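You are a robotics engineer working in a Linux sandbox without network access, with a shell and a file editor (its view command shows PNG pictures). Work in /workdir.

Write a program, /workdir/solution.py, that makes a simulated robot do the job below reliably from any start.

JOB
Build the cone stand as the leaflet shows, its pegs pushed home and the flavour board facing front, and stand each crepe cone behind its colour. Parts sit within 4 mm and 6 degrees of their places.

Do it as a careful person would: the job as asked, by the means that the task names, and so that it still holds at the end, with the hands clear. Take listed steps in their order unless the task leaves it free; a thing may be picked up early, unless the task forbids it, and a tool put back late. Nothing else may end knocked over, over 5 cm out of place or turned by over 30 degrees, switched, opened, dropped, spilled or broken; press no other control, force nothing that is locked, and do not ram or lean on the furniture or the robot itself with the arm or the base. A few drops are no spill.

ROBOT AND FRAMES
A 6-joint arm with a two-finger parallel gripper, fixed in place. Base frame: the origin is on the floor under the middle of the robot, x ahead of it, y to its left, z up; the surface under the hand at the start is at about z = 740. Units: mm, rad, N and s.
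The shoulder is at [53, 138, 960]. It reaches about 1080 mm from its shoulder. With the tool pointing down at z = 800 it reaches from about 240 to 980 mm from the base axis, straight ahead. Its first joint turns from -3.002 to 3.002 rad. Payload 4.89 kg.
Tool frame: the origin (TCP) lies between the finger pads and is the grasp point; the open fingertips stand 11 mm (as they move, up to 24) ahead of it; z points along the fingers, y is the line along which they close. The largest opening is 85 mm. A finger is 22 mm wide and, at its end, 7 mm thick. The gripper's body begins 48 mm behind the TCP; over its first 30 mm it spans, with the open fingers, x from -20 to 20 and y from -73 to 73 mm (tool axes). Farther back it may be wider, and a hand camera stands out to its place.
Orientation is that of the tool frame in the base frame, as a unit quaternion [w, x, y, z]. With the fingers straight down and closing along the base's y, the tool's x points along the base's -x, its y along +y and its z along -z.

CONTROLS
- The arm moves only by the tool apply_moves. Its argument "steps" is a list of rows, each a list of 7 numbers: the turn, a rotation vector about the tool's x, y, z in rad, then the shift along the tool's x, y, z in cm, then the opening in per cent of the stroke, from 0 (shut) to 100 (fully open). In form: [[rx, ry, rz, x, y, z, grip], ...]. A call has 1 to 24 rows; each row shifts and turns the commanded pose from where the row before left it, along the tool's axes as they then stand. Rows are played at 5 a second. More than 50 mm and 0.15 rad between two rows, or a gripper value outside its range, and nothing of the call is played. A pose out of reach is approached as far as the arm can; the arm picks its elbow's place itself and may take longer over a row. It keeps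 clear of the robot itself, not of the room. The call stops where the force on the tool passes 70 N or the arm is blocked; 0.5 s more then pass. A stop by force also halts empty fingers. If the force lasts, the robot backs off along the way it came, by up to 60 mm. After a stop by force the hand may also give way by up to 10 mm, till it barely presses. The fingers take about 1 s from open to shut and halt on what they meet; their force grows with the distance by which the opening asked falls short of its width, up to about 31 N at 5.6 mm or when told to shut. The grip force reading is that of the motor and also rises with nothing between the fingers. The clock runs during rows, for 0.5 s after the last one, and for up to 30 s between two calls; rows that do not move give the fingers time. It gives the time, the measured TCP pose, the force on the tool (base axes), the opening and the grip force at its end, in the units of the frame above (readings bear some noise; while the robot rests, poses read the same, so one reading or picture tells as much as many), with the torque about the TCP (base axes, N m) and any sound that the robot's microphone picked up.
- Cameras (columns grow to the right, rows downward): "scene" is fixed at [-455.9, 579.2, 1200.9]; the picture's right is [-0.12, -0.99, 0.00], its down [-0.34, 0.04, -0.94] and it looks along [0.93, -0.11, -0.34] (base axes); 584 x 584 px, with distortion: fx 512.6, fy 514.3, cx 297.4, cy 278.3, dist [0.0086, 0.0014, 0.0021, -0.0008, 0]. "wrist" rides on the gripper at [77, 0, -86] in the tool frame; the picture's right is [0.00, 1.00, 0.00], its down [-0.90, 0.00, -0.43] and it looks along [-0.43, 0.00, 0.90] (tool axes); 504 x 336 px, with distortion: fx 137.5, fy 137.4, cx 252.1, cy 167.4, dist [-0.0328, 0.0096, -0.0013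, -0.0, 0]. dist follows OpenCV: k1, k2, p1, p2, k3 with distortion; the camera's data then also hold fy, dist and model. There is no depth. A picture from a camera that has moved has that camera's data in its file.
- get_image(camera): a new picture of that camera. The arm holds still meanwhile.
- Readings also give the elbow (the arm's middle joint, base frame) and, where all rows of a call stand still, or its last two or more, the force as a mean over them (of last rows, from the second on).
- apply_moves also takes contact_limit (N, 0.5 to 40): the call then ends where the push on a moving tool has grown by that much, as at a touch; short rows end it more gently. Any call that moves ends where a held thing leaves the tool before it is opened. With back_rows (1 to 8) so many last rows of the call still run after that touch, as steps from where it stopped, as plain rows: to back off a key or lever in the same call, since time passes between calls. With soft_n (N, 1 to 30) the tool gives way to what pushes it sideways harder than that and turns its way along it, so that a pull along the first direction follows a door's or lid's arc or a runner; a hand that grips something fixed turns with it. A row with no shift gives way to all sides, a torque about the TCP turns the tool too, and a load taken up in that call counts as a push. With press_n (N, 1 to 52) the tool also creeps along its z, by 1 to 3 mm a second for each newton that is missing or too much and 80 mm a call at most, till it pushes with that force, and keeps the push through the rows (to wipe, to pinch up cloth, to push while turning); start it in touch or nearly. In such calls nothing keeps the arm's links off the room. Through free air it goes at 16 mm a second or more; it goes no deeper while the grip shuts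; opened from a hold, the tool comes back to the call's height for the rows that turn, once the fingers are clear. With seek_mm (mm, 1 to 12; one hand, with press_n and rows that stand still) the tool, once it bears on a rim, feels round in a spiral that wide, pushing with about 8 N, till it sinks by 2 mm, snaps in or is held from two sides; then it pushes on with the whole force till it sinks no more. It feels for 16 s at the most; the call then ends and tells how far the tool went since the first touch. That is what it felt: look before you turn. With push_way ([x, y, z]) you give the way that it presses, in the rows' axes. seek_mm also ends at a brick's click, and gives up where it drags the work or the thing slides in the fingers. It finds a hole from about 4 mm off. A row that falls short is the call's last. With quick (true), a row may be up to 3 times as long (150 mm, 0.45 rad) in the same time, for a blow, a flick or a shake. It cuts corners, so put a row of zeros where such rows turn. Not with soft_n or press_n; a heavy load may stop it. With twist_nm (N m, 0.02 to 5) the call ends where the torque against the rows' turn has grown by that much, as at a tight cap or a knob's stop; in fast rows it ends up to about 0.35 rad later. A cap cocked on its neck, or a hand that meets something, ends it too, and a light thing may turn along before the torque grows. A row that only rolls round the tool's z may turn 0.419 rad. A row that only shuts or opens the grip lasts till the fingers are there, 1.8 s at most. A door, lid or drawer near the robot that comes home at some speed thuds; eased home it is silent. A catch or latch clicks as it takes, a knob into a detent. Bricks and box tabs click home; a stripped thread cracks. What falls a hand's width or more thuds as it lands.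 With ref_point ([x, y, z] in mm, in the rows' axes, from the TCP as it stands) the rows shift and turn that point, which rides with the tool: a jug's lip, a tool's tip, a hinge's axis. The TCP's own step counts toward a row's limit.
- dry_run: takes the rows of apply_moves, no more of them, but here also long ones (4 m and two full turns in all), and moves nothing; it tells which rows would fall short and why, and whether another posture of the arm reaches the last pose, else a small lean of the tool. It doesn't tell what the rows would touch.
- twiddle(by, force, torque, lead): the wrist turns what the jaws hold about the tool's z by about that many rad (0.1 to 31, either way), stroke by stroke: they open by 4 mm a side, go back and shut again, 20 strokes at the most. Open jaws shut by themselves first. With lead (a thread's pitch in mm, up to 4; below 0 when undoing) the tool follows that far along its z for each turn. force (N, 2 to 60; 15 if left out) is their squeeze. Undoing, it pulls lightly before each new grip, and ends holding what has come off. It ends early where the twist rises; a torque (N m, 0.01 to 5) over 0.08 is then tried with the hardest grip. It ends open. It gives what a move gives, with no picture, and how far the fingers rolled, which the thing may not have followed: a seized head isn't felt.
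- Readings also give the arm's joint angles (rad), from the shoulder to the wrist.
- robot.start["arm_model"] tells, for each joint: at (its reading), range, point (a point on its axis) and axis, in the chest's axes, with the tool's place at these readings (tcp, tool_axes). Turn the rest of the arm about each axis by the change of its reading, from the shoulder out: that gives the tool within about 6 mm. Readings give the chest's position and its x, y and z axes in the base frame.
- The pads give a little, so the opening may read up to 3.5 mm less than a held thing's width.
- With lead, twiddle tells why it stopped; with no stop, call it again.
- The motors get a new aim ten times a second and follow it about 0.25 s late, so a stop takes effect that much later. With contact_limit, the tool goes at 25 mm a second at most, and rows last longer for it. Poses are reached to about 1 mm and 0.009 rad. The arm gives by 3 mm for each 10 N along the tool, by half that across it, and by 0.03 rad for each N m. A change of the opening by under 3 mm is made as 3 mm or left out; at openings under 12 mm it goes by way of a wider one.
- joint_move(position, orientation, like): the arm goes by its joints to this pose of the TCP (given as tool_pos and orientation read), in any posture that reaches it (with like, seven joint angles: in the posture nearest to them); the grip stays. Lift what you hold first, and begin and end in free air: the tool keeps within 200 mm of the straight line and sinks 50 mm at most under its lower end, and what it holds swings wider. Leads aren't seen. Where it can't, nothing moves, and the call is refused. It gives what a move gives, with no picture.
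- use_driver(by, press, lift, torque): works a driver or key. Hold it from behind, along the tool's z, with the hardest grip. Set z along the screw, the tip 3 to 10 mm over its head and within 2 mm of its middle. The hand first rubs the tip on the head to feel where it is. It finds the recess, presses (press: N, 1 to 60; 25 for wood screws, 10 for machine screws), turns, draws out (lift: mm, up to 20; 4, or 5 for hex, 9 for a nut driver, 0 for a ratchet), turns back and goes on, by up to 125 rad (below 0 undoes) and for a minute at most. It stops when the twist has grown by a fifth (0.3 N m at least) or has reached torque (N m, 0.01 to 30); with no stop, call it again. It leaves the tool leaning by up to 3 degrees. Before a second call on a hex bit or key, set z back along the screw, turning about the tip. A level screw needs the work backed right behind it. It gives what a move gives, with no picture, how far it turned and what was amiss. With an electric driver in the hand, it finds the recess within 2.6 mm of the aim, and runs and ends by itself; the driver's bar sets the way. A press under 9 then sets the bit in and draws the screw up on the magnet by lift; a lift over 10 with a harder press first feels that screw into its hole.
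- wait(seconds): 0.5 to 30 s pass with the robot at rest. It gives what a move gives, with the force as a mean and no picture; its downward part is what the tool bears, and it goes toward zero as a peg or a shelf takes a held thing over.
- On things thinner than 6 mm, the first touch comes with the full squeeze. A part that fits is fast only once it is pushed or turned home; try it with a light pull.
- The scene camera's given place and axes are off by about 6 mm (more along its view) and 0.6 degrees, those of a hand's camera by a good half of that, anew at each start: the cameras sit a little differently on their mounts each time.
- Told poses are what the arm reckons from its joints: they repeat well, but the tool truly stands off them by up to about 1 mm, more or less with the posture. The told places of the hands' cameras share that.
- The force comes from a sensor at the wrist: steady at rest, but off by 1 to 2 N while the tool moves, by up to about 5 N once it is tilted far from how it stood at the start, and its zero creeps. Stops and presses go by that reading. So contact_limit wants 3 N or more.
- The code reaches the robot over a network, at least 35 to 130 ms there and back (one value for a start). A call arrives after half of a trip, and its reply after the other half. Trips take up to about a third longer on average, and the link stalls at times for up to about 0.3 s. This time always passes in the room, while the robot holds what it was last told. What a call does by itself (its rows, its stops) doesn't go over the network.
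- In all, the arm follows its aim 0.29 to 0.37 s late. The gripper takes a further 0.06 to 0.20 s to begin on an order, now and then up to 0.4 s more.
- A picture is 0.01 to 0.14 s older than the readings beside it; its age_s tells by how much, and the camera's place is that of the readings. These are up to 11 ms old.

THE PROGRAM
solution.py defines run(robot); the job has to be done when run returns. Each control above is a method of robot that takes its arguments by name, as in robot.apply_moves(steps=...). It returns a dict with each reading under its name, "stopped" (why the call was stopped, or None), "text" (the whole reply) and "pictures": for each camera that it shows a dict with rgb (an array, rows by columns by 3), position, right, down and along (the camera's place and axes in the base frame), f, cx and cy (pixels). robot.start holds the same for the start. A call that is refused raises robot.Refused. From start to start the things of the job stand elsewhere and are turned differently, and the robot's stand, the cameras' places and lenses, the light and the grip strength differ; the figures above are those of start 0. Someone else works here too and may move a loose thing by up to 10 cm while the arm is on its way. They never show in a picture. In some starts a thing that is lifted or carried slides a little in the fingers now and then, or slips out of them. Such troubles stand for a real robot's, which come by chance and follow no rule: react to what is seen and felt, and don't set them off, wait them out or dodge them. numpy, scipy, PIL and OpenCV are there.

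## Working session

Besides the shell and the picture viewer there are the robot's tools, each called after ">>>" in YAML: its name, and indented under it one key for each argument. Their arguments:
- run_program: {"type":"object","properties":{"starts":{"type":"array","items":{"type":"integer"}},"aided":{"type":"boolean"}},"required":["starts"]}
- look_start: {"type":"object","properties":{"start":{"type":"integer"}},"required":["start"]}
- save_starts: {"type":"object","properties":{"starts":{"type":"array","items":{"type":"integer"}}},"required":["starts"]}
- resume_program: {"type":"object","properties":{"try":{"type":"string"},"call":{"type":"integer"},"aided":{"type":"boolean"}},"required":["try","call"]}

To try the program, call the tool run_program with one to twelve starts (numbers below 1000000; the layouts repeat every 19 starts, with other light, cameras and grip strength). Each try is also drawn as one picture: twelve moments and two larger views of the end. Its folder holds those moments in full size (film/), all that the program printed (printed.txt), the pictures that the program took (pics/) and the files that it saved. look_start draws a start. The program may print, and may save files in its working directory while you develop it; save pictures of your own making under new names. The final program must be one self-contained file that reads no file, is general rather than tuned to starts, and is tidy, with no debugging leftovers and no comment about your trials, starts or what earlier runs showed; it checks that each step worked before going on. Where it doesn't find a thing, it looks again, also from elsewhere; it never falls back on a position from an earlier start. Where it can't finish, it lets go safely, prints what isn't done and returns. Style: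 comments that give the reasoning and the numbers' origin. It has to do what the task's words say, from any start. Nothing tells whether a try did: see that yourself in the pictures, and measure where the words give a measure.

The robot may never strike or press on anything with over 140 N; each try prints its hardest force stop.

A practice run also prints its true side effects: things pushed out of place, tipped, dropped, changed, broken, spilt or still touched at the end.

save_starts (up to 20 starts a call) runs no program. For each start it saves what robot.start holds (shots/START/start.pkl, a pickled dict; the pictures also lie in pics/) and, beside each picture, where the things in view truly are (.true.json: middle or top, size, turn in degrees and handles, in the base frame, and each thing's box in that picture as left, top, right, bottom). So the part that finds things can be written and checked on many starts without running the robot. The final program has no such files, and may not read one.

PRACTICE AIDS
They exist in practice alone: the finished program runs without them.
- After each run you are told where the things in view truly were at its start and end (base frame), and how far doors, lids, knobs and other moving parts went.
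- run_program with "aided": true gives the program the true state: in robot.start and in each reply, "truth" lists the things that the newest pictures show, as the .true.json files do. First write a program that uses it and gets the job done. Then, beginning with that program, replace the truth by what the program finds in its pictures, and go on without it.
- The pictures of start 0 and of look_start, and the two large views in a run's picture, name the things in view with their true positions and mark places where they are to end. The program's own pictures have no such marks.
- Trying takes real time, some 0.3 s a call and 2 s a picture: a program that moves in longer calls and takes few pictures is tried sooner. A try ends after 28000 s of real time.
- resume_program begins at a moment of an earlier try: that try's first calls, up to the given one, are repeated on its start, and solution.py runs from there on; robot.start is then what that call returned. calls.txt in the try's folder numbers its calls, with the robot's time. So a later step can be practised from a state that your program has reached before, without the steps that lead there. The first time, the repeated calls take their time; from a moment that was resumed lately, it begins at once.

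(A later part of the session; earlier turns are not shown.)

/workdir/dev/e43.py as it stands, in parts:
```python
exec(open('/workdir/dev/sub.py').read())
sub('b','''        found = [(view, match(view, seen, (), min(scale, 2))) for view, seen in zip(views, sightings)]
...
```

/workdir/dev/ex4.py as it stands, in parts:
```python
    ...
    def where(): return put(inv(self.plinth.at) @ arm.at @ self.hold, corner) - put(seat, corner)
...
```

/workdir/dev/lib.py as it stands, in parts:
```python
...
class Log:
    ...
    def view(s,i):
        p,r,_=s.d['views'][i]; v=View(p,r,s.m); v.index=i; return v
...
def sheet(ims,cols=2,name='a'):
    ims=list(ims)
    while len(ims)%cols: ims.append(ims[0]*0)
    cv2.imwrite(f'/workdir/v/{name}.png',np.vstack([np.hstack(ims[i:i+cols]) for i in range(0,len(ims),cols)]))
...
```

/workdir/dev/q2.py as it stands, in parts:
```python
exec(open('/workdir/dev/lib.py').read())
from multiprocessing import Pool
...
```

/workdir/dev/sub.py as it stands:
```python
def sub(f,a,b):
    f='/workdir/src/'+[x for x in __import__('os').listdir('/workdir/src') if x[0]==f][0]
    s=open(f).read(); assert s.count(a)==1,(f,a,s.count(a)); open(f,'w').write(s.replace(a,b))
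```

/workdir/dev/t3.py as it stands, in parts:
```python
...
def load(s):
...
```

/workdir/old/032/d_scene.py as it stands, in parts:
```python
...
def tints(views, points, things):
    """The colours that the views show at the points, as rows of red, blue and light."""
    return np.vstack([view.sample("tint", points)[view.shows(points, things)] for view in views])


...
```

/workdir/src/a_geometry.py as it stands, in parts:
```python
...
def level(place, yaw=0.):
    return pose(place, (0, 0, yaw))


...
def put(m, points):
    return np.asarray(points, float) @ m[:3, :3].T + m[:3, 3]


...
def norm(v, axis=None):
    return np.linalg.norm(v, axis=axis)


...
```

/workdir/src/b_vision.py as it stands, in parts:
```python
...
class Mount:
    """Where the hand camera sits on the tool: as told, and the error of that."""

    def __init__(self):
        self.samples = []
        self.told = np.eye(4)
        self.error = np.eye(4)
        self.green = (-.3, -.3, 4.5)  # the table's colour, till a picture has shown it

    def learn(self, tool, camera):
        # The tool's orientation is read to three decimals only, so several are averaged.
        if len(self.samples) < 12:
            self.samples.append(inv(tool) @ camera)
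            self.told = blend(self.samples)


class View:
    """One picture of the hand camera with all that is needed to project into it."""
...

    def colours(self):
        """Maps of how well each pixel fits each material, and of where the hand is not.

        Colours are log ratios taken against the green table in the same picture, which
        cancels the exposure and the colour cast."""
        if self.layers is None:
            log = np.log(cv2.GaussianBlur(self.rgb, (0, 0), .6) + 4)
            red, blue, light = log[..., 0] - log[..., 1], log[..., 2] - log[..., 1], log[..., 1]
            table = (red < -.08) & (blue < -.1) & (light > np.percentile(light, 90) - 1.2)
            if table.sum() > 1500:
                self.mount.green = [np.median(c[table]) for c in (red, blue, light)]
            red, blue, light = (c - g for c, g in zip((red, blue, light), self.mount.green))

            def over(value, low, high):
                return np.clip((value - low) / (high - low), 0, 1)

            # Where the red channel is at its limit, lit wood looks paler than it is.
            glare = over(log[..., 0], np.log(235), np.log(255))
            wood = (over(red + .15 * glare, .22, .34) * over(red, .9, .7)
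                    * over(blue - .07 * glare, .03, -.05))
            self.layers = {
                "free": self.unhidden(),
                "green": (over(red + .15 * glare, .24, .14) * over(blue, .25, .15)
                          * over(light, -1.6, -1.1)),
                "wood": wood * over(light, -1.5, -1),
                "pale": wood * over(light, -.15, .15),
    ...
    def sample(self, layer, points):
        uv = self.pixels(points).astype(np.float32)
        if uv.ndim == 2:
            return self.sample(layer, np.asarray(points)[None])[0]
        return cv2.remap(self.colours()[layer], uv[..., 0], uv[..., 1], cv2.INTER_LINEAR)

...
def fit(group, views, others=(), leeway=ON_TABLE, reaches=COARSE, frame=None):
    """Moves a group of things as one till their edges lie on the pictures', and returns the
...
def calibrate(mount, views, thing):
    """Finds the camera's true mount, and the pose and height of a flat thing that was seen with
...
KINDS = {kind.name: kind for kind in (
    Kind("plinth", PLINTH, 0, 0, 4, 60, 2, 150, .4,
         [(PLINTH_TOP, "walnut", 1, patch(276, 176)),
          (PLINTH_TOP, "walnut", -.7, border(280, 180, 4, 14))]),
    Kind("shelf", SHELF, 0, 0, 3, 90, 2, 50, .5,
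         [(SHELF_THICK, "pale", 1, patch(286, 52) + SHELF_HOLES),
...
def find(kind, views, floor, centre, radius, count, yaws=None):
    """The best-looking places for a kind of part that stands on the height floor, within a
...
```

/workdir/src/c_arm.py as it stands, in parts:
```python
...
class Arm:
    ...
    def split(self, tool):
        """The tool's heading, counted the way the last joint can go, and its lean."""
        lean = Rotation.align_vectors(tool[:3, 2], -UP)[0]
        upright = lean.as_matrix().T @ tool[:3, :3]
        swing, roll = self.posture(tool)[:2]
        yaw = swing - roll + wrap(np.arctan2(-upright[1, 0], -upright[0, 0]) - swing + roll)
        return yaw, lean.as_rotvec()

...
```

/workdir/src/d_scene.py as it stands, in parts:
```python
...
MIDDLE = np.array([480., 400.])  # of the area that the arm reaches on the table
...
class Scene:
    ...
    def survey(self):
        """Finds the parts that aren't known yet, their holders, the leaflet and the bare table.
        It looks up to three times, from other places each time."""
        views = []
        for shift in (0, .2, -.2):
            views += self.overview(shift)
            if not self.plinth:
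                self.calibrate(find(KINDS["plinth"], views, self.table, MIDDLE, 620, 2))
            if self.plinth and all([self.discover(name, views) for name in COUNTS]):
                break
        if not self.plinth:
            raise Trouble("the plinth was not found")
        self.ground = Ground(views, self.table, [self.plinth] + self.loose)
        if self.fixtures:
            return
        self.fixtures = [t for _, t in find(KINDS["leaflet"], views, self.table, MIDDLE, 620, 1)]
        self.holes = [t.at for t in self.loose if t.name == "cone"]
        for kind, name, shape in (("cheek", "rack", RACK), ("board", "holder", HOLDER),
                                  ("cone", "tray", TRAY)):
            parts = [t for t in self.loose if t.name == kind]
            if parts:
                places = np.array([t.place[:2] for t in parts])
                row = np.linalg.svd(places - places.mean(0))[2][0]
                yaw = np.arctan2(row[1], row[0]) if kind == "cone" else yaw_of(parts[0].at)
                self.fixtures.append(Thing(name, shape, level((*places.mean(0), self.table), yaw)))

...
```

```bash
cd /workdir && head -50 runs/036_start23/trace.txt | cut -c1-200; sed -n '/finding by colour/,/^# ------.*arm/p' src/b_vision.py; cat dev/lib.py
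```

```text
#0 #1 #2 #3 #4 #5 #6 #7 #8 #9 #10 calibration (1.56 0.10) (0.98 0.98 1.00 1.00) [530.8 400.3 740.0] [-0.4 0.5 4.1]
discover shelf 0.94 [284.0 375.9 740.0]
discover cheek 0.91 [345.8 584.0 744.0]
discover cheek 0.90 [377.8 538.0 744.0]
discover cheek 0.44 [344.9 534.7 744.0]
discover cheek 0.44 [374.2 597.6 744.0]
discover cheek 0.54 [317.4 495.7 744.0]
discover board 0.95 [278.8 666.4 744.0]
discover peg 0.89 [648.3 -23.3 740.0]
discover peg 0.86 [568.8 7.3 740.0]
discover peg 0.98 [188.6 561.5 740.0]
discover peg 0.98 [144.9 509.9 740.0]
discover peg 0.53 [650.5 -2.3 740.0]
#11 #12 #13 #14 #15 #16 #17 discover shelf 0.96 [284.2 376.0 740.0]
discover cone 0.98 [851.0 148.3 744.5]
#18 #19 #20 #21 #22 #23 #24 discover shelf 0.96 [284.1 376.0 740.0]
== point 0 cheek call 51 t 112.30
plan cheek 0.000 0 [-0.0 0.0 -1.0] 0
#25 spot cheek 0.91 [0.2 0.9 0.0]
#26 spot cheek 0.99 [-0.130 -0.168 0.000]
gripped 25.80 40.70 [-0.8 -0.1 0.6]
lifted 25.80 [-0.4 0.1 -1.2]
#27 held 0.91 [-1.5 0.4 0.6] [0.009 -0.001 0.002] [-1.5 0.4 1.0]
#28 held 0.86 [-0.070 -0.079 -0.262] [-0.002 0.002 0.000] [-1.5 0.3 0.7]
stand 0.99 [0.033 -0.088 0.035] -0.001
#29 held 0.92 [-0.248 0.158 0.278] [0.001 0.003 0.000] [-1.8 0.4 1.0]
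stand 0.99 [-0.242 0.396 0.300] 0.000
centred [-0.9 0.0 0.3] [-0.002 -0.006 0.003]
poke True -12.00 [0.300 -0.100 -0.300] [0.050 -0.030 0.000]
wall [-0.5 -0.8 17.6] [-0.1 -0.6 -0.4] [-0.240 -0.030 0.010]
poke True -3.00 [-1.9 -2.6 -0.4] [-0.280 0.240 -0.020]
poke False -11.60 [-2.1 -0.7 1.0] [0.310 -0.050 0.030]
after [0.1 0.6 -1.3] [-2.1 -0.7 1.0] [-0.210 0.160 0.020]
#30 stand 0.97 [0.242 0.159 0.121] 0.003
sits 0.85 0.95 [0.6 0.5 -1.1] 0.006
== point 1 cheek call 79 t 176.70
plan cheek 0.000 0 [-0.0 0.0 -1.0] 0
#31 spot cheek 0.85 [0.240 0.364 0.000]
#32 spot cheek 0.90 [-0.0 0.7 0.0]
gripped 25.80 40.20 [-0.6 0.2 0.9]
lifted 25.80 [0.0 0.2 -0.9]
#33 held 0.88 [-1.9 0.4 0.8] [0.006 0.007 -0.001] [-1.9 0.4 1.1]
#34 held 0.93 [0.150 0.111 -0.084] [-0.001 -0.006 0.004] [-1.8 0.5 1.0]
stand 0.98 [-0.223 -0.275 -0.064] 0.004
#35 held 0.90 [-0.087 -0.142 0.473] [-0.002 0.001 -0.001] [-1.9 0.3 1.5]
stand 0.97 [-0.023 0.166 0.035] -0.003
centred [-0.441 0.427 0.201] [0.002 0.000 0.004]
poke True -12.30 [0.2 0.1 -0.9] [0.000 -0.030 0.000]
wall [-0.6 -0.5 18.2] [0.7 -1.5 -0.1] [-0.160 -0.180 0.030]
poke True -3.50 [-1.2 -1.3 0.2] [-0.220 0.250 -0.010]
# ------------------------------------------------------------------------ finding by colour

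def patch(length, width, x=0., y=0.):
    return [oblong(x, y, length, width)]


def border(length, width, gap, depth, x=0., y=0.):
    return [oblong(x, y, length + 2 * (gap + depth), width + 2 * (gap + depth)),
            oblong(x, y, length + 2 * gap, width + 2 * gap)]


def ring(inner, outer):
    return [circle(0, 0, outer), circle(0, 0, inner)]


def cheek_signs():
    signs = [(z, "wood", .5, patch(6, 130)) for z in (40, 75)]
    for z, y, length in ((SHOULDERS[0], -60, 18), (SHOULDERS[0], -12, 20), (122, -TENON_Y, 20),
                         (SHOULDERS[1], 12, 20), (SHOULDERS[1], 60, 18), (162, TENON_Y, 20)):
        signs += [(z, "pale", .25, patch(6, length, 0, y)),
                  (z, "pale", -.25, [oblong(0, y, 26, length), oblong(0, y, 14, length)])]
    return signs


class Kind:
    """How a kind of part is known from above. Each sign is a height over the part's foot, a
    material, a weight and the area in which that material is wanted (or, below 0, not)."""

    def __init__(self, name, shape, foot, sunk, cell, turns, symmetry, apart, least, signs):
        self.name, self.shape, self.foot, self.sunk, self.cell = name, shape, foot, sunk, cell
        self.yaws = np.arange(turns) * 2 * np.pi / symmetry / turns
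        self.apart, self.least, self.signs = apart, least, signs
        self.radius = max(norm(s[3][0], 1).max() for s in signs)


SHELF_HOLES = [circle(x, 0, 17) for x in (-HOLE_PITCH, 0, HOLE_PITCH)]
KINDS = {kind.name: kind for kind in (
    Kind("plinth", PLINTH, 0, 0, 4, 60, 2, 150, .4,
         [(PLINTH_TOP, "walnut", 1, patch(276, 176)),
          (PLINTH_TOP, "walnut", -.7, border(280, 180, 4, 14))]),
    Kind("shelf", SHELF, 0, 0, 3, 90, 2, 50, .5,
         [(SHELF_THICK, "pale", 1, patch(286, 52) + SHELF_HOLES),
          (SHELF_THICK, "pale", -.6, border(290, 56, 2, 10))]
         + [(SHELF_THICK, "pale", -.2, [circle(x, 0, 13)]) for x in (-HOLE_PITCH, 0, HOLE_PITCH)]),
    Kind("cheek", CHEEK, 4, 17, 2, 120, 1, 30, 1., cheek_signs()),
    Kind("board", BOARD, 4, 17, 2, 90, 2, 100, .35,
         [(BOARD_HEIGHT, "white", 1, patch(176, 6)),
          (BOARD_HEIGHT, "white", -.6, patch(176, 14, 0, 18)),
          (BOARD_HEIGHT, "white", -.6, patch(176, 14, 0, -18)),
          (BOARD_HEIGHT, "white", -.3, border(180, 8, 3, 12)),
          (25, "green", -1, patch(170, 5))]),
    Kind("peg", PEG, 0, 0, 1.5, 36, 1, 30, .7,
         [(15, "blue", .5, patch(14, 14, 10.5)), (7, "blue", .5, patch(17, 7, -8)),
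          (10, "green", .5, border(37, 16, 10, 8)), (10, "white", -1, border(37, 16, 10, 8)),
          (7, "blue", -.6, [oblong(-11, 0, 20, 22), oblong(-9.5, 0, 17, 12)]),
          (10, "blue", -1, border(37, 16, 8, 12))]),
    Kind("leaflet", LEAFLET, 0, 0, 8, 60, 1, 200, .3,
         [(z, "green", -.5, patch(410, 20, 0, z * .56)) for z in (20, 70)]
         + [(z, "white", .5, patch(410, 20, 0, z * .56)) for z in (20, 70, 150)]
         + [(20, "green", .3, patch(24, 24, x, 11)) for x in (-228, 228)]
         + [(0, "white", -.6, patch(410, 16, 0, -14))]),
    Kind("cone", CONE, 4.5, 75, 2, 1, 1, 45, .9,
         [(CONE.TOP - 6, "white", .7, [circle(0, 0, 8)]), (CONE.RIM, "wood", 1, ring(21, 25)),
          (CONE.RIM, "white", -.7, ring(20, 25)), (CONE.RIM, "wood", -.3, ring(29, 35)),
          (CONE.RIM - 30, "green", -1, [circle(0, 0, 18)])]))}


def find(kind, views, floor, centre, radius, count, yaws=None):
    """The best-looking places for a kind of part that stands on the height floor, within a
    square round centre: a list of (score, thing), the best first."""
    cell = kind.cell
    half = int((radius + kind.radius) / cell) + 1
    axis = np.arange(-half, half + 1) * cell
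    grid = np.stack(np.meshgrid(centre[0] + axis, centre[1] + axis, [0.]), -1)[:, :, 0]
    n = cv2.getOptimalDFTSize(len(axis))
    size = int(kind.radius / cell) + 2
    layers = {}
    for z, material in {sign[:2] for sign in kind.signs}:
        points = grid + (floor + kind.foot + z) * UP
        total, weights = 0., 1e-3
        for view in views:
            # Steep views count most: in them things hide each other least.
            ray = view.eye - points
            weight = view.sample("free", points) * (ray[..., 2] / norm(ray, 2)).clip(0) ** 6
            total, weights = total + weight * view.sample(material, points), weights + weight
        layers[z, material] = np.fft.rfft2((total / weights).astype(np.float32), (n, n))
    best = np.full((n, n), -9, np.float32)
    best_yaw = np.zeros((n, n), np.float32)
    for yaw in kind.yaws if yaws is None else yaws:
        masks = {key: np.zeros((2 * size + 1,) * 2, np.float32) for key in layers}
        for z, material, weight, loops in kind.signs:
            mask = np.zeros((2 * size + 1,) * 2, np.uint8)
            # The mask is drawn mirrored, as a product of spectra is a convolution.
            corners = [(size - loop @ level(0, yaw)[:2, :2].T / cell) * 16 for loop in loops]
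            cv2.fillPoly(mask, [c.round().astype(np.int32) for c in corners], 255, cv2.LINE_AA, 4)
            masks[z, material] += weight * mask.astype(np.float32) / mask.sum()
        spectrum = sum(layers[key] * np.fft.rfft2(masks[key], (n, n)) for key in layers)
        score = np.roll(np.fft.irfft2(spectrum, (n, n)), (-size, -size), (0, 1))
        best_yaw[score > best] = yaw
        best = np.maximum(best, score)
    best = best[:len(axis), :len(axis)]
    best[abs(grid[..., :2] - centre[:2]).max(2) > radius] = -9
    found = []
    while len(found) < count and best.max() > kind.least:
        i = np.unravel_index(best.argmax(), best.shape)
        at = level(grid[i] + (floor + kind.foot) * UP, float(best_yaw[i]))
        found.append((float(best[i]), Thing(kind.name, kind.shape, at, kind.sunk)))
        best[norm(grid - grid[i], 2) < kind.apart] = -9
    return found


# --------------------------------------------------------------------- finding fallen parts

class Ground:
    """A map of the table that tells where nothing stands but parts of the job."""
    CELL, HALF = 5., 300

    def __init__(self, views, height, parts):
        self.height = height
        axis = (np.arange(2 * self.HALF) - self.HALF + .5) * self.CELL
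        self.grid = np.stack(np.meshgrid(axis, axis, [height], indexing="ij"), -1)[:, :, 0]
        green = np.max([v.sample("green", self.grid) * v.sample("free", self.grid)
                        for v in views], 0)
        self.bare = cv2.morphologyEx(np.uint8(green > .5) | self.covered(parts, 5),
                                     cv2.MORPH_OPEN, np.ones((3, 3)))

    def cells(self, points):
        cells = (points[..., :2] / self.CELL + self.HALF).clip(0, 2 * self.HALF - 1).astype(int)
        return cells[..., 0], cells[..., 1]

    def covered(self, things, margin):
        mask = np.zeros(self.grid.shape[:2], np.uint8)
        for thing in things:
            cv2.fillConvexPoly(mask, cv2.convexHull(np.int32(self.cells(thing.skin)).T[:, ::-1]
                                                    .copy()), 1)
        return cv2.dilate(mask, np.ones((margin, margin)))

    def room(self, things):
        """For each cell, its distance from the table's edge and from all that stands on it."""
        free = self.bare * (1 - self.covered(things, 1))
        return self.CELL * cv2.distanceTransform(free, cv2.DIST_L2, 5)


MATERIALS = {"plinth": "walnut", "cheek": "wood", "shelf": "wood", "peg": "blue",
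             "board": "white", "rack": "wood", "holder": "wood", "tray": "white"}


def novelty(view, name, things, ground):
    """For each pixel, how likely a part of this kind lies along its ray: 1 where the bare table
    should be seen and isn't, 0 where it is seen, and a half where nothing can be told."""
    layers, rays = view.colours(), view.rays()
    reach = (view.eye[2] - ground.height) / (-rays[..., 2:]).clip(.05)
    likely = .5 + .5 * view.widened(ground.bare[ground.cells(view.eye + reach * rays)])
    for thing in sorted(things, key=lambda t: t.middle[2]):
        uv = view.pixels(thing.skin)
        uv = uv[uv[:, 0] != -99]
        if len(uv):
            mask = cv2.fillConvexPoly(np.zeros(likely.shape, np.uint8),
                                      cv2.convexHull(np.int32(uv.round())), 1)
            mask = cv2.dilate(mask, np.ones((3, 3))) > 0
            # On a known thing, only a colour other than its own is news.
            own = layers[MATERIALS[thing.name]][mask] if thing.name in MATERIALS else 1
            likely[mask] = .9 - .4 * own
    fits = .5 + .5 * layers[MATERIALS[name]] if name in MATERIALS else 1
    likely = (1 - layers["green"]) * (.5 + (likely - .5) * (2 * fits - 1))
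    return np.float32(.5 + (likely - .5) * layers["free"])


def newness(thing, views, maps, others):
    """The mean of the views' novelty maps over the part, as far as they show it."""
    values = []
    for view, likely in zip(views, maps):
        uv = view.pixels(thing.skin[view.shows(thing.skin, others)]).round().astype(int)
        values.extend(likely[uv[:, 1], uv[:, 0]])
    return sum(values) / max(len(values), 1)


def seek(thing, views, maps, floor, centre, radius):
    """Poses of any kind in which the part fills space that all the views' novelty maps show to
    be taken by something new, the best first. Guesses that start from each way of lying, and
    from tumbled poses, are improved by random steps that get ever smaller."""
    shape, random = thing.shape, np.random.default_rng(0)
    size = np.ptp(shape.skin, axis=0).max()
    cell = radius / 70
    axis = np.arange(-radius, radius, cell)
    heights = floor + np.arange(0, min(centre[2] - floor + radius, 240), cell)
    grid = np.stack(np.meshgrid(centre[0] + axis, centre[1] + axis, heights, indexing="ij"), -1)
    seen = []
    for view, likely in zip(views, maps):
        uv = np.float32(view.pixels(grid.reshape(len(axis), -1, 3)))
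        seen.append(cv2.remap(likely, uv[..., 0], uv[..., 1], cv2.INTER_LINEAR, borderValue=.5)
                    .reshape(grid.shape[:3]))
    # Views that tell nothing about a cell are left out of its mean.
    weights = abs(np.array(seen) - .5) + .05
    taken = np.pad(((weights * seen).sum(0) / weights.sum(0) + np.min(seen, 0).clip(0, .5) * 2
                    * np.mean(seen, 0)) / 2, 1)
    corner = grid[0, 0, 0] - cell
    points = shape.skin[random.choice(len(shape.skin), 150)] - shape.middle

    def score(turns, places):
        at = np.einsum("...ij,nj->...ni", turns, points) + places[..., None, :]
        index = np.round((at - corner) / cell).clip(0, np.array(taken.shape) - 1).astype(int)
        return taken[index[..., 0], index[..., 1], index[..., 2]].mean(-1)

    rests = [level(0, yaw) @ rest for rest in RESTS[thing.name] + [np.eye(4)]
             for yaw in np.arange(8) * np.pi / 4]
    turns = np.array([m[:3, :3] for m in rests] + list(Rotation.random(32, random).as_matrix()))
    odds = np.exp(16 * taken[1:-1, 1:-1, 1:-1].astype(float)).ravel()
    places = grid.reshape(-1, 3)[random.choice(len(odds), (len(turns), 150), p=odds / odds.sum())]
    each = np.arange(len(turns))
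    places = places[each, score(turns[:, None], places).argmax(1)]
    for stride in np.geomspace(.25, .015, 40):
        steps = stride * random.normal(size=(len(turns), 30, 6)) * (np.arange(30) > 0)[:, None]
        steps *= random.random(steps.shape) < .5
        tried = (Rotation.from_rotvec(steps[..., :3].reshape(-1, 3)).as_matrix()
                 .reshape(len(turns), -1, 3, 3) @ turns[:, None],
                 places[:, None] + steps[..., 3:] * size / 2)
        scores = score(*tried)
        turns, places = (t[each, scores.argmax(1)] for t in tried)
    found = []
    for i in np.argsort(-scores.max(1)):
        at = pose(places[i], Rotation.from_matrix(turns[i]).as_rotvec()) @ pose(-shape.middle)
        offsets = [thing.copy(at).offset(other) for other in found]
        if all(norm(shift) > size / 10 or turn > .3 for shift, turn in offsets):
            found.append(at)
    return found
import pickle, time, glob, sys
def trace(*a): print(*a)
for f in sorted(glob.glob('/workdir/src/*.py')): exec(compile(open(f).read(),f,'exec'))
np.set_printoptions(suppress=True,precision=2,linewidth=200)
def truth_of(L):
    tr={}
    for l in L:
        for t in l[2]['truth']: tr[t['name'],tuple(t['centre'])]=t
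    return list(tr.values())
def draw(view,things,f=3,others=None,gamma=1):
    im=cv2.resize((255*(view.rgb[...,::-1]/255)**gamma).astype(np.uint8),None,fx=f,fy=f,interpolation=cv2.INTER_CUBIC)
    for t in things:
        m=match(view,t,others or things,1.5)
        if m:
            for p in view.pixels(put(t.at,m[0])): cv2.circle(im,tuple(np.round((p*f+(f-1)/2)*8).astype(int)),7,(255,0,255),-1,8,3)
    return im
SH={'plinth':PLINTH,'cheek':CHEEK,'shelf':SHELF,'peg':PEG,'board':BOARD,'cone':CONE,'rack':RACK,'holder':HOLDER,'tray':TRAY,'leaflet':LEAFLET}
class Log:
    def __init__(s,run):
        s.d=pickle.load(open(glob.glob(f'/workdir/runs/{run}*/log.pkl')[0],'rb')); s.m=Mount(); s.m.__dict__.update(s.d['mount']); s.fits=s.d['fits']
    def view(s,i):
        p,r,_=s.d['views'][i]; v=View(p,r,s.m); v.index=i; return v
    def things(s,snap): return [Thing(n,SH[n],a,k) for n,a,k in snap]
    def of(s,i): return [f for f in s.fits if f['views']==[i]]
    def show(s,i,f=2,gamma=.7,last=2):
        v=s.view(i); fs=s.of(i)
        if not fs: return draw(v,[],f,gamma=gamma)
        th=[]
        if any(x['frame'] is not None for x in fs) or fs[0]['end'][0][0]=='plinth':
            for x in fs: th+=s.things(x['end'])
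        else: th=s.things(max(fs,key=lambda x:x['q'])['end'])
        im=draw(v,th,f,th+s.things(fs[-1]['others']),gamma); cv2.putText(im,str(i),(5,25),0,1,(0,255,255),2); return im
def sheet(ims,cols=2,name='a'):
    ims=list(ims)
    while len(ims)%cols: ims.append(ims[0]*0)
    cv2.imwrite(f'/workdir/v/{name}.png',np.vstack([np.hstack(ims[i:i+cols]) for i in range(0,len(ims),cols)]))
def crop(v,c,F=7,w=70,h=45,gamma=.6,marks=()):
    im=cv2.resize((255*(v.rgb[...,::-1]/255)**gamma).astype(np.uint8),None,fx=F,fy=F,interpolation=cv2.INTER_CUBIC)
    for P,col in marks:
        for p in v.pixels(P): cv2.circle(im,tuple(np.round(p*F+(F-1)/2).astype(int)),1,col,-1)
    u=v.pixels(np.array([c]))[0].astype(int); x=np.clip(u[0]-w,0,504-2*w); y=np.clip(u[1]-h,0,336-2*h)
    return im[y*F:(y+2*h)*F,x*F:(x+2*w)*F]
def dots(v,t,others=()):
    m=match(v,t,others,1.5); return [(put(t.at,m[0]),(255,0,255))] if m else []
class Fake:
    Refused=KeyError
    def __init__(s,start): s.start=start
def replay(run,start=None):
    """A Job whose survey has been run on a log's first pictures."""
    L=Log(run); n=run.split('start')[1]
    job=Job(Fake(pickle.load(open(f'/workdir/shots/{int(n)%19}/start.pkl','rb'))))
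    it=iter(range(999))
    def look_from(goal):
        p,r,_=L.d['views'][next(it)]; job.arm.reading=r; job.arm.aim=job.arm.at; return View(p,r,job.arm.mount)
    job.look_from=look_from
    job.survey(); return job,L
def _dec(x):
    if isinstance(x, tuple) and x and isinstance(x[0], str) and x[0] == 'T':
        t = Thing(x[1]['name'], SH[x[2]], None); t.__dict__.update(x[1]); return t
    if isinstance(x, list): return [_dec(y) for y in x]
    return x
def job_at(run,k):
    L=Log(run); p=L.d['points'][k]; job=Job(Fake(p['start'])); a=job.arm
    a.mount=L.m; a.aim,a.opening,a.reading=p['aim'],p['opening'],p['reading']
    job.__dict__.update({k:_dec(v) for k,v in p['job'].items()})
    g=Ground.__new__(Ground); g.height=p['bare'][0]; g.bare=np.unpackbits(p['bare'][1]).reshape(600,600); axis=(np.arange(600)-299.5)*5
    g.grid=np.stack(np.meshgrid(axis,axis,[g.height],indexing='ij'),-1)[:,:,0]; job.ground=g
    return job,L,p['view']
```

```bash
cd /workdir && cat > dev/q7.py <<'E'
exec(open('/workdir/dev/lib.py').read())
L=Log('036_start23')
vs=[L.view(i) for i in range(7)]
ims=[]
for v in vs[:3]:
    c=v.colours()
    ims+= [v.rgb[...,::-1].astype(np.uint8), cv2.cvtColor((c['pale']*255).astype(np.uint8),cv2.COLOR_GRAY2BGR), cv2.cvtColor((c['wood']*255).astype(np.uint8),cv2.COLOR_GRAY2BGR)]
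sheet(ims,3)
KINDS['shelf'].least=0.1
for s,t in find(KINDS['shelf'],vs,740,MIDDLE,620,6): print(s,t.place,fit([t],vs))
at=level((535,146,740),np.radians(133))
pts=put(at,[(x,y,12) for x in (-130,-95,-34,34,95,130) for y in (-22,22)])
for v in vs: 
    print(np.median(v.sample('tint',pts),0), np.median(v.sample('pale',pts)),v.rgb.reshape(-1,3).mean(0), v.mount.green)
E
python3 dev/q7.py
```

```text
0.6636736989021301 [285. 376. 740.] 0.9415653415147827
0.32784533500671387 [534. 148. 740.] 0.9573228050977128
0.3196862041950226 [318. 313. 740.] 0.6822706389459533
0.31513914465904236 [249. 442. 740.] 0.6928645035463223
0.19588908553123474 [216. 505. 740.] 0.5051919903140565
0.19303110241889954 [318. 547. 740.] 0.46079961203037134
[ 0.18 -0.12  0.91] 0.0 [69.19 76.17 66.65] [np.float32(-0.1337452), np.float32(-0.15106678), np.float32(4.4666386)]
[ 0.28 -0.15  0.55] 0.5335860514702895 [72.03 81.99 70.53] [np.float32(-0.1337452), np.float32(-0.15106678), np.float32(4.4666386)]
[ 0.41 -0.13  0.34] 1.0 [ 87.61 101.89  93.35] [np.float32(-0.1337452), np.float32(-0.15106678), np.float32(4.4666386)]
[0. 0. 0.] 0.0 [73.29 82.55 76.89] [np.float32(-0.1337452), np.float32(-0.15106678), np.float32(4.4666386)]
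[0. 0. 0.] 0.0 [ 96.67 109.24 105.25] [np.float32(-0.1337452), np.float32(-0.15106678), np.float32(4.4666386)]
[0. 0. 0.] 0.0 [ 95.67 105.09  93.71] [np.float32(-0.1337452), np.float32(-0.15106678), np.float32(4.4666386)]
[0. 0. 0.] 0.0 [90.87 99.79 88.15] [np.float32(-0.1337452), np.float32(-0.15106678), np.float32(4.4666386)]
```

View /workdir/v/a.png

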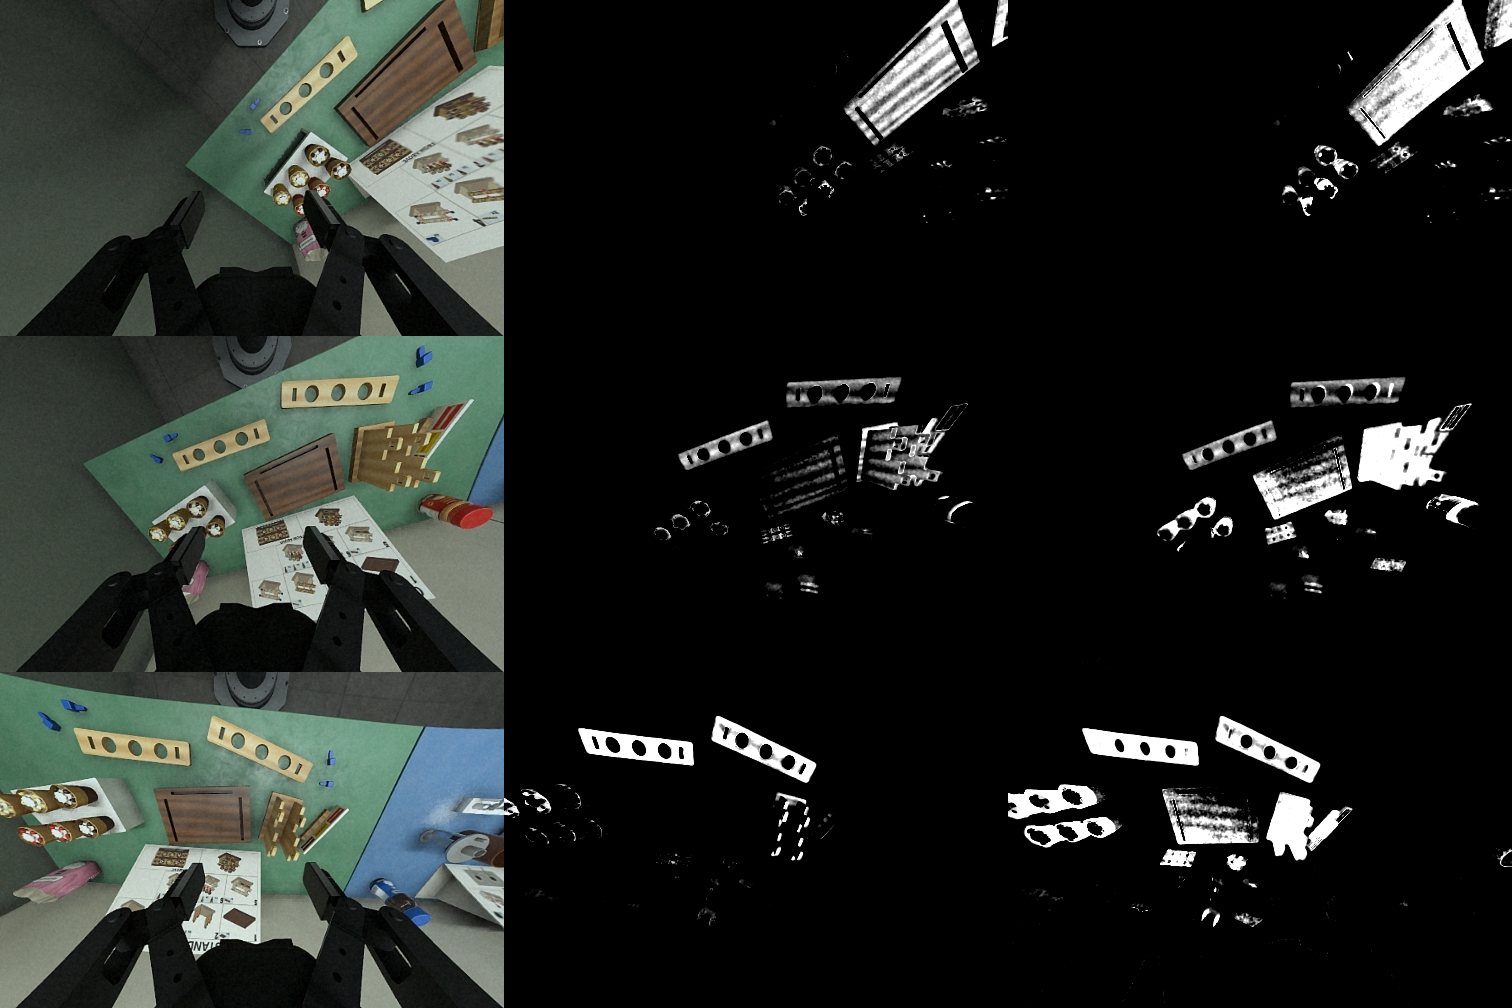

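```bash
cd /workdir && ls runs/*/log.pkl | wc -l && cat > dev/q8.py <<'E'
exec(open('/workdir/dev/lib.py').read())
import re
def logs(rgb):
    log=np.log(cv2.GaussianBlur(np.float32(rgb),(0,0),.6)+4)
    return log[...,0]-log[...,1],log[...,2]-log[...,1],log[...,1]
def old(rgb):
    red,blue,light=logs(rgb)
    table=(red<-.08)&(blue<-.1)&(light>np.percentile(light,90)-1.2)
    return [np.median(c[table]) for c in (red,blue,light)] if table.sum()>1500 else [np.nan]*3
def new(rgb,n=1500,w=.15):
    red,blue,light=logs(rgb)
    g=np.where(light>np.percentile(light,90)-1.2,np.minimum(-red,-1.5*blue),-9)
    g=cv2.erode(g,np.ones((3,3)))
    top=np.partition(g.ravel(),-n)[-n]
    table=g>top-w
    return [np.median(c[table]) for c in (red,blue,light)]+[top]
for f in sorted(glob.glob('/workdir/shots/*/start.pkl'),key=lambda s:int(s.split('/')[-2])):
    s=pickle.load(open(f,'rb'))
    rgb=s['pictures']['wrist']['rgb']
    print(f.split('/')[-2],np.array(old(rgb)),np.array(new(rgb)))
L=Log('036_start23')
for i in range(0,40): 
    rgb=L.d['views'][i][0]['rgb']; print(i,np.array(old(rgb)),np.array(new(rgb)))
E
python3 dev/q8.py
```

```text
81
0 [-0.21 -0.28  5.05] [-0.22 -0.28  5.08  0.26]
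1 [-0.23 -0.25  4.95] [-0.24 -0.24  4.96  0.27]
2 [-0.21 -0.28  4.99] [-0.21 -0.28  5.    0.24]
3 [-0.19 -0.28  5.13] [-0.19 -0.27  5.14  0.23]
4 [-0.23 -0.26  4.78] [-0.24 -0.27  4.79  0.27]
5 [-0.22 -0.29  4.85] [-0.22 -0.29  4.86  0.25]
6 [-0.2  -0.28  4.59] [-0.21 -0.29  4.6   0.24]
7 [-0.18 -0.26  4.89] [-0.18 -0.26  4.9   0.22]
8 [-0.18 -0.26  5.21] [-0.19 -0.26  5.21  0.25]
9 [-0.26 -0.24  5.11] [-0.26 -0.24  5.13  0.31]
10 [-0.23 -0.24  5.08] [-0.24 -0.24  5.09  0.27]
11 [-0.2  -0.28  4.87] [-0.2  -0.28  4.88  0.23]
12 [-0.19 -0.29  4.84] [-0.19 -0.29  4.85  0.23]
13 [-0.16 -0.27  5.07] [-0.16 -0.27  5.08  0.21]
14 [-0.21 -0.27  4.9 ] [-0.21 -0.27  4.92  0.24]
15 [-0.22 -0.21  5.05] [-0.22 -0.21  5.06  0.28]
16 [-0.15 -0.31  4.92] [-0.14 -0.3   4.95  0.18]
17 [-0.22 -0.25  5.16] [-0.22 -0.25  5.19  0.25]
18 [-0.2  -0.32  4.96] [-0.21 -0.32  4.97  0.25]
100 [-0.22 -0.21  5.29] [-0.23 -0.21  5.3   0.27]
101 [-0.25 -0.23  4.8 ] [-0.26 -0.23  4.81  0.29]
102 [-0.25 -0.22  4.86] [-0.26 -0.22  4.88  0.29]
103 [-0.17 -0.28  5.07] [-0.17 -0.27  5.09  0.21]
104 [-0.19 -0.29  4.87] [-0.2  -0.29  4.87  0.24]
105 [-0.21 -0.31  4.93] [-0.22 -0.31  4.96  0.26]
106 [-0.2  -0.33  4.87] [-0.21 -0.33  4.89  0.23]
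107 [-0.19 -0.27  5.02] [-0.2  -0.27  5.04  0.24]
108 [-0.2  -0.23  5.02] [-0.21 -0.24  5.03  0.25]
109 [-0.25 -0.24  4.88] [-0.27 -0.24  4.89  0.3 ]
110 [-0.26 -0.18  4.75] [-0.29 -0.19  4.91  0.32]
111 [-0.22 -0.3   4.95] [-0.23 -0.3   4.97  0.26]
112 [-0.29 -0.19  4.96] [-0.3  -0.19  4.98  0.32]
113 [-0.27 -0.28  4.99] [-0.28 -0.28  5.03  0.31]
114 [-0.23 -0.24  4.96] [-0.24 -0.24  4.98  0.3 ]
115 [-0.25 -0.28  4.97] [-0.26 -0.28  4.98  0.28]
116 [-0.19 -0.32  4.98] [-0.2  -0.32  5.    0.22]
117 [-0.22 -0.29  4.76] [-0.22 -0.3   4.78  0.25]
118 [-0.26 -0.2   4.87] [-0.28 -0.21  4.89  0.32]
119 [-0.2  -0.3   4.86] [-0.21 -0.3   4.89  0.24]
0 [-0.13 -0.14  4.33] [-0.34 -0.19  4.81  0.33]
1 [-0.21 -0.16  4.53] [-0.36 -0.2   4.82  0.35]
2 [-0.33 -0.19  4.89] [-0.37 -0.21  4.9   0.35]
3 [-0.33 -0.19  4.82] [-0.35 -0.2   4.82  0.34]
4 [-0.31 -0.17  4.9 ] [-0.33 -0.18  4.91  0.33]
5 [-0.34 -0.19  4.83] [-0.37 -0.21  4.88  0.34]
6 [-0.13 -0.15  4.47] [-0.37 -0.21  4.73  0.34]
7 [-0.33 -0.18  4.81] [-0.36 -0.19  4.87  0.34]
8 [-0.31 -0.18  4.81] [-0.38 -0.22  4.85  0.35]
9 [-0.35 -0.19  4.77] [-0.37 -0.21  4.86  0.35]
10 [-0.33 -0.19  4.93] [-0.34 -0.19  4.94  0.31]
11 [-0.14 -0.15  4.4 ] [-0.36 -0.19  4.92  0.34]
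12 [-0.32 -0.18  4.76] [-0.37 -0.21  4.85  0.35]
13 [-0.33 -0.19  4.93] [-0.35 -0.2   4.94  0.34]
14 [-0.33 -0.19  4.89] [-0.35 -0.19  4.9   0.34]
15 [-0.32 -0.18  4.91] [-0.34 -0.19  4.91  0.34]
16 [-0.32 -0.17  4.88] [-0.36 -0.2   4.87  0.35]
17 [-0.29 -0.17  4.81] [-0.37 -0.2   4.89  0.35]
18 [-0.13 -0.14  4.25] [-0.35 -0.2   4.88  0.34]
19 [-0.14 -0.14  4.49] [-0.35 -0.2   4.94  0.34]
20 [-0.2  -0.15  4.54] [-0.36 -0.19  4.89  0.35]
21 [-0.29 -0.17  4.82] [-0.37 -0.21  4.9   0.35]
22 [-0.33 -0.19  4.86] [-0.36 -0.21  4.88  0.35]
23 [-0.14 -0.15  4.51] [-0.36 -0.21  4.85  0.35]
24 [-0.12 -0.14  4.48] [-0.35 -0.2   4.84  0.34]
25 [-0.34 -0.19  4.87] [-0.35 -0.19  4.89  0.34]
26 [-0.35 -0.19  4.84] [-0.36 -0.2   4.86  0.35]
27 [-0.35 -0.19  4.89] [-0.36 -0.2   4.9   0.35]
28 [-0.3  -0.17  4.74] [-0.34 -0.19  4.83  0.33]
29 [-0.31 -0.18  4.73] [-0.35 -0.2   4.81  0.33]
30 [-0.31 -0.18  4.74] [-0.36 -0.2   4.83  0.33]
31 [-0.34 -0.18  4.92] [-0.35 -0.18  4.96  0.33]
32 [-0.35 -0.19  4.86] [-0.36 -0.2   4.89  0.35]
33 [-0.35 -0.19  4.92] [-0.36 -0.19  4.95  0.35]
34 [-0.33 -0.19  4.84] [-0.36 -0.2   4.86  0.34]
35 [-0.34 -0.2   4.8 ] [-0.37 -0.21  4.82  0.35]
36 [-0.34 -0.19  4.78] [-0.36 -0.2   4.81  0.35]
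37 [-0.33 -0.19  4.92] [-0.34 -0.19  4.93  0.33]
38 [-0.36 -0.2   4.84] [-0.36 -0.2   4.85  0.34]
39 [-0.35 -0.2   4.85] [-0.36 -0.2   4.86  0.34]
```

```bash
cd /workdir && cat dev/sub.py && grep -n "green" src/*.py dev/hook.py | head -40 && sed -n '/^class Thing/,/^def tool_pose/p' src/*.py
```

```text
def sub(f,a,b):
    f='/workdir/src/'+[x for x in __import__('os').listdir('/workdir/src') if x[0]==f][0]
    s=open(f).read(); assert s.count(a)==1,(f,a,s.count(a)); open(f,'w').write(s.replace(a,b))
src/b_vision.py:17:        self.green = (-.3, -.3, 4.5)  # the table's colour, till a picture has shown it
src/b_vision.py:84:        Colours are log ratios taken against the green table in the same picture, which
src/b_vision.py:91:                self.mount.green = [np.median(c[table]) for c in (red, blue, light)]
src/b_vision.py:92:            red, blue, light = (c - g for c, g in zip((red, blue, light), self.mount.green))
src/b_vision.py:103:                "green": (over(red + .15 * glare, .24, .14) * over(blue, .25, .15)
src/b_vision.py:346:          (25, "green", -1, patch(170, 5))]),
src/b_vision.py:349:          (10, "green", .5, border(37, 16, 10, 8)), (10, "white", -1, border(37, 16, 10, 8)),
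src/b_vision.py:353:         [(z, "green", -.5, patch(410, 20, 0, z * .56)) for z in (20, 70)]
src/b_vision.py:355:         + [(20, "green", .3, patch(24, 24, x, 11)) for x in (-228, 228)]
src/b_vision.py:360:          (CONE.RIM - 30, "green", -1, [circle(0, 0, 18)])]))}
src/b_vision.py:417:        green = np.max([v.sample("green", self.grid) * v.sample("free", self.grid)
src/b_vision.py:419:        self.bare = cv2.morphologyEx(np.uint8(green > .5) | self.covered(parts, 5),
src/b_vision.py:460:    likely = (1 - layers["green"]) * (.5 + (likely - .5) * (2 * fits - 1))
class Thing:
    """A part with the pose at which it was last seen, and how deep it stands in a holder."""

    def __init__(self, name, shape, at, sunk=0.):
        self.name, self.shape, self.at, self.sunk = name, shape, at, sunk
        self.known = True  # false while its pose is only a guess
        self.colour = None  # of a cone; of the board, its three colours from left to right
        self.step = None  # of the leaflet, once it is built in

    @property
    def place(self):
        return self.at[:3, 3]

    @property
    def middle(self):
        return put(self.at, self.shape.middle)

    @property
    def skin(self):
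        return put(self.at, self.shape.skin)

    def copy(self, at=None):
        return Thing(self.name, self.shape, self.at if at is None else at, self.sunk)

    def alike(self, at=None):
        """The poses in which it looks and serves the same as in this one."""
        at = self.at if at is None else at
        return turned(at, {"shelf": 2, "cone": 24}.get(self.name, 1))

    def offset(self, at):
        """How far it is shifted and turned from a pose."""
        shift = self.middle - put(at, self.shape.middle)
        if self.name == "cone":
            return shift, lean_of(inv(at) @ self.at)
        return shift, min(norm(turn_of(inv(at) @ m)) for m in self.alike())


# --------------------------------------------------------------------------------- pictures

def tool_pose(reading):
```

>>> save_starts:
  starts: [200,201,202,203,204,205,206,207,208,209,210,211,212,213,214,215,216,217,218,219]

```text
shots/200: start.pkl, pics/000_scene.true.json, pics/000_wrist.true.json
shots/201: start.pkl, pics/000_scene.true.json, pics/000_wrist.true.json
shots/202: start.pkl, pics/000_scene.true.json, pics/000_wrist.true.json
shots/203: start.pkl, pics/000_scene.true.json, pics/000_wrist.true.json
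shots/204: start.pkl, pics/000_scene.true.json, pics/000_wrist.true.json
shots/205: start.pkl, pics/000_scene.true.json, pics/000_wrist.true.json
shots/206: start.pkl, pics/000_scene.true.json, pics/000_wrist.true.json
shots/207: start.pkl, pics/000_scene.true.json, pics/000_wrist.true.json
shots/208: start.pkl, pics/000_scene.true.json, pics/000_wrist.true.json
shots/209: start.pkl, pics/000_scene.true.json, pics/000_wrist.true.json
shots/210: start.pkl, pics/000_scene.true.json, pics/000_wrist.true.json
shots/211: start.pkl, pics/000_scene.true.json, pics/000_wrist.true.json
shots/212: start.pkl, pics/000_scene.true.json, pics/000_wrist.true.json
shots/213: start.pkl, pics/000_scene.true.json, pics/000_wrist.true.json
shots/214: start.pkl, pics/000_scene.true.json, pics/000_wrist.true.json
shots/215: start.pkl, pics/000_scene.true.json, pics/000_wrist.true.json
shots/216: start.pkl, pics/000_scene.true.json, pics/000_wrist.true.json
shots/217: start.pkl, pics/000_scene.true.json, pics/000_wrist.true.json
shots/218: start.pkl, pics/000_scene.true.json, pics/000_wrist.true.json
shots/219: start.pkl, pics/000_scene.true.json, pics/000_wrist.true.json
```

```bash
cd /workdir && cat > dev/e44.py <<'E'
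exec(open('/workdir/dev/sub.py').read())
sub('b','''    """Where the hand camera sits on the tool: as told, and the error of that."""
''','''    """Where the hand camera sits on the tool (as told, and the error of that), and how it shows
    the green table: as the log ratios of red and of blue to green, and the log of green."""
''')
sub('b','''        self.green = (-.3, -.3, 4.5)  # the table's colour, till a picture has shown it
''','''        self.green = None
''')
sub('b','''    def colours(self):
        """Maps of how well each pixel fits each material, and of where the hand is not.

        Colours are log ratios taken against the green table in the same picture, which
        cancels the exposure and the colour cast."""
        if self.layers is None:
            log = np.log(cv2.GaussianBlur(self.rgb, (0, 0), .6) + 4)
            red, blue, light = log[..., 0] - log[..., 1], log[..., 2] - log[..., 1], log[..., 1]
            table = (red < -.08) & (blue < -.1) & (light > np.percentile(light, 90) - 1.2)
            if table.sum() > 1500:
                self.mount.green = [np.median(c[table]) for c in (red, blue, light)]
            red, blue, light = (c - g for c, g in zip((red, blue, light), self.mount.green))
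''','''    def tints(self):
        """Each pixel's log ratios of red and of blue to green, and the log of its green; and
        which pixels are bright enough for these to be sure."""
        red, green, blue = cv2.split(np.log(cv2.GaussianBlur(self.rgb, (0, 0), .6) + 4))
        return np.dstack([red - green, blue - green, green]), green > np.percentile(green, 90) - 1.2

    def greenest(self):
        """The tint of the greenest surface that fills a hundredth of the picture. No fixed bound
        would do, as a colour cast can make the grey wall half as green as the table."""
        tint, lit = self.tints()
        green = cv2.erode(np.where(lit, np.minimum(-tint[..., 0], -tint[..., 1]), -1), None)
        return np.median(tint[green > np.percentile(green, 99) - .08], 0)

    def colours(self):
        """Maps of how well each pixel fits each material, and of where the hand is not.

        Tints are taken against that of the table in the same picture, which cancels the
        exposure and the colour cast."""
        if self.layers is None:
            tint, lit = self.tints()
            table = lit & (norm(tint[..., :2] - self.mount.green[:2], 2) < .1)
            base = np.median(tint[table], 0) if table.sum() > 1500 else self.mount.green
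            red, blue, light = cv2.split(np.float32(tint - base))
''')
sub('b','''glare = over(log[..., 0], np.log(235), np.log(255))''','''glare = over(tint[..., 0] + tint[..., 2], np.log(235), np.log(255))''')
sub('d','''            if not self.plinth:
                self.calibrate(''','''            if not self.plinth:
                self.arm.mount.green = np.median([view.greenest() for view in views], 0)
                self.calibrate(''')
E
cp -r src old/036; python3 dev/e44.py && cat > dev/q8.py <<'E'
exec(open('/workdir/dev/lib.py').read())
def old(rgb):
    log=np.log(cv2.GaussianBlur(np.float32(rgb),(0,0),.6)+4)
    red,blue,light=log[...,0]-log[...,1],log[...,2]-log[...,1],log[...,1]
    table=(red<-.08)&(blue<-.1)&(light>np.percentile(light,90)-1.2)
    return [np.median(c[table]) for c in (red,blue,light)] if table.sum()>1500 else [np.nan]*3
for f in sorted(glob.glob('/workdir/runs/03[1-6]*/log.pkl')):
    L=Log(f.split('/')[-2]+'/../'+f.split('/')[-2]) if 0 else None
    d=pickle.load(open(f,'rb')); m=Mount(); m.__dict__.update(d['mount'])
    vs=[View(p,r,m) for p,r,_ in d['views']]
    G=np.array([v.greenest() for v in vs[:7]]); m.green=np.median(G,0)
    D=[];N=[]
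    for v in vs[::3]:
        tint,lit=v.tints(); table = lit & (norm(tint[..., :2] - m.green[:2], 2) < .1)
        N.append(table.sum()); D.append(np.median(tint[table],0)-old(v.rgb))
    D=np.array(D)
    print(f.split('/')[-2],m.green,np.ptp(G,axis=0),min(N),np.nanmedian(D,0),np.nanmax(abs(D),0))
E
python3 dev/q8.py
```

```text
031_start0 [-0.24 -0.3   5.01] [0.06 0.04 0.38] 12920 [-0.01 -0.   -0.  ] [0.02 0.01 0.05]
031_start10 [-0.25 -0.24  4.91] [0.03 0.02 0.2 ] 15409 [-0. -0.  0.] [0.02 0.01 0.06]
031_start11 [-0.21 -0.29  4.75] [0.04 0.02 0.37] 9589 [-0. -0.  0.] [0.01 0.01 0.02]
031_start2 [-0.19 -0.28  4.99] [0.04 0.03 0.23] 9792 [-0. -0. -0.] [0.02 0.01 0.04]
031_start7 [-0.2  -0.27  4.91] [0.03 0.02 0.15] 14395 [-0. -0.  0.] [0.01 0.01 0.03]
031_start9 [-0.28 -0.24  4.93] [0.04 0.02 0.37] 14998 [-0. -0. -0.] [0.03 0.01 0.04]
032_start11 [-0.21 -0.29  4.75] [0.03 0.02 0.36] 15551 [-0. -0.  0.] [0.02 0.01 0.07]
032_start12 [-0.21 -0.29  4.86] [0.05 0.03 0.12] 12541 [-0. -0. -0.] [0.01 0.01 0.04]
032_start13 [-0.19 -0.29  5.  ] [0.04 0.02 0.34] 15415 [-0.   -0.   -0.01] [0.02 0.01 0.06]
032_start14 [-0.22 -0.27  4.83] [0.05 0.02 0.34] 6385 [-0. -0. -0.] [0.02 0.01 0.06]
032_start15 [-0.24 -0.22  5.07] [0.05 0.04 0.46] 15098 [-0. -0. -0.] [0.03 0.02 0.05]
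032_start16 [-0.16 -0.32  4.86] [0.04 0.02 0.32] 16747 [0. 0. 0.] [0.   0.   0.02]
032_start2 [-0.19 -0.28  4.99] [0.04 0.03 0.23] 13208 [-0. -0.  0.] [0.02 0.01 0.06]
032_start9 [-0.28 -0.24  4.93] [0.04 0.02 0.38] 11970 [-0.01 -0.   -0.  ] [0.03 0.01 0.06]
033_start11 [-0.21 -0.29  4.75] [0.03 0.02 0.36] 16433 [-0.01 -0.   -0.01] [0.02 0.01 0.03]
033_start16 [-0.16 -0.32  4.86] [0.04 0.02 0.33] 17279 [0. 0. 0.] [0.   0.   0.01]
034_start1 [-0.24 -0.25  4.78] [0.03 0.02 0.27] 15442 [-0. -0.  0.] [0.02 0.01 0.05]
034_start11 [-0.21 -0.29  4.75] [0.03 0.02 0.36] 14896 [-0. -0.  0.] [0.01 0.01 0.07]
034_start13 [-0.19 -0.29  5.01] [0.04 0.02 0.34] 15508 [-0.   -0.   -0.01] [0.02 0.02 0.09]
034_start14 [-0.22 -0.27  4.83] [0.05 0.02 0.34] 15003 [-0. -0. -0.] [0.01 0.01 0.05]
034_start16 [-0.16 -0.32  4.86] [0.04 0.02 0.33] 16528 [ 0.  0. -0.] [0.   0.   0.01]
034_start17 [-0.24 -0.26  4.89] [0.04 0.02 0.34] 13665 [-0.01 -0.01 -0.02] [0.05 0.02 0.14]
034_start18 [-0.22 -0.32  4.72] [0.05 0.02 0.49] 14014 [-0. -0.  0.] [0.02 0.01 0.03]
034_start9 [-0.27 -0.24  4.93] [0.04 0.02 0.38] 15054 [-0. -0. -0.] [0.02 0.01 0.06]
036_start23 [-0.37 -0.2   4.81] [0.04 0.02 0.16] 14979 [-0.03 -0.02  0.01] [0.24 0.06 0.62]
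```

>>> save_starts:
  starts: [220,221,222,223,224,225,226,227,228,229,230,231,232,233,234,235,236,237,238,239]

```text
shots/220: start.pkl, pics/000_scene.true.json, pics/000_wrist.true.json
shots/221: start.pkl, pics/000_scene.true.json, pics/000_wrist.true.json
shots/222: start.pkl, pics/000_scene.true.json, pics/000_wrist.true.json
shots/223: start.pkl, pics/000_scene.true.json, pics/000_wrist.true.json
shots/224: start.pkl, pics/000_scene.true.json, pics/000_wrist.true.json
shots/225: start.pkl, pics/000_scene.true.json, pics/000_wrist.true.json
shots/226: start.pkl, pics/000_scene.true.json, pics/000_wrist.true.json
shots/227: start.pkl, pics/000_scene.true.json, pics/000_wrist.true.json
shots/228: start.pkl, pics/000_scene.true.json, pics/000_wrist.true.json
shots/229: start.pkl, pics/000_scene.true.json, pics/000_wrist.true.json
shots/230: start.pkl, pics/000_scene.true.json, pics/000_wrist.true.json
shots/231: start.pkl, pics/000_scene.true.json, pics/000_wrist.true.json
shots/232: start.pkl, pics/000_scene.true.json, pics/000_wrist.true.json
shots/233: start.pkl, pics/000_scene.true.json, pics/000_wrist.true.json
shots/234: start.pkl, pics/000_scene.true.json, pics/000_wrist.true.json
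shots/235: start.pkl, pics/000_scene.true.json, pics/000_wrist.true.json
shots/236: start.pkl, pics/000_scene.true.json, pics/000_wrist.true.json
shots/237: start.pkl, pics/000_scene.true.json, pics/000_wrist.true.json
shots/238: start.pkl, pics/000_scene.true.json, pics/000_wrist.true.json
shots/239: start.pkl, pics/000_scene.true.json, pics/000_wrist.true.json
```

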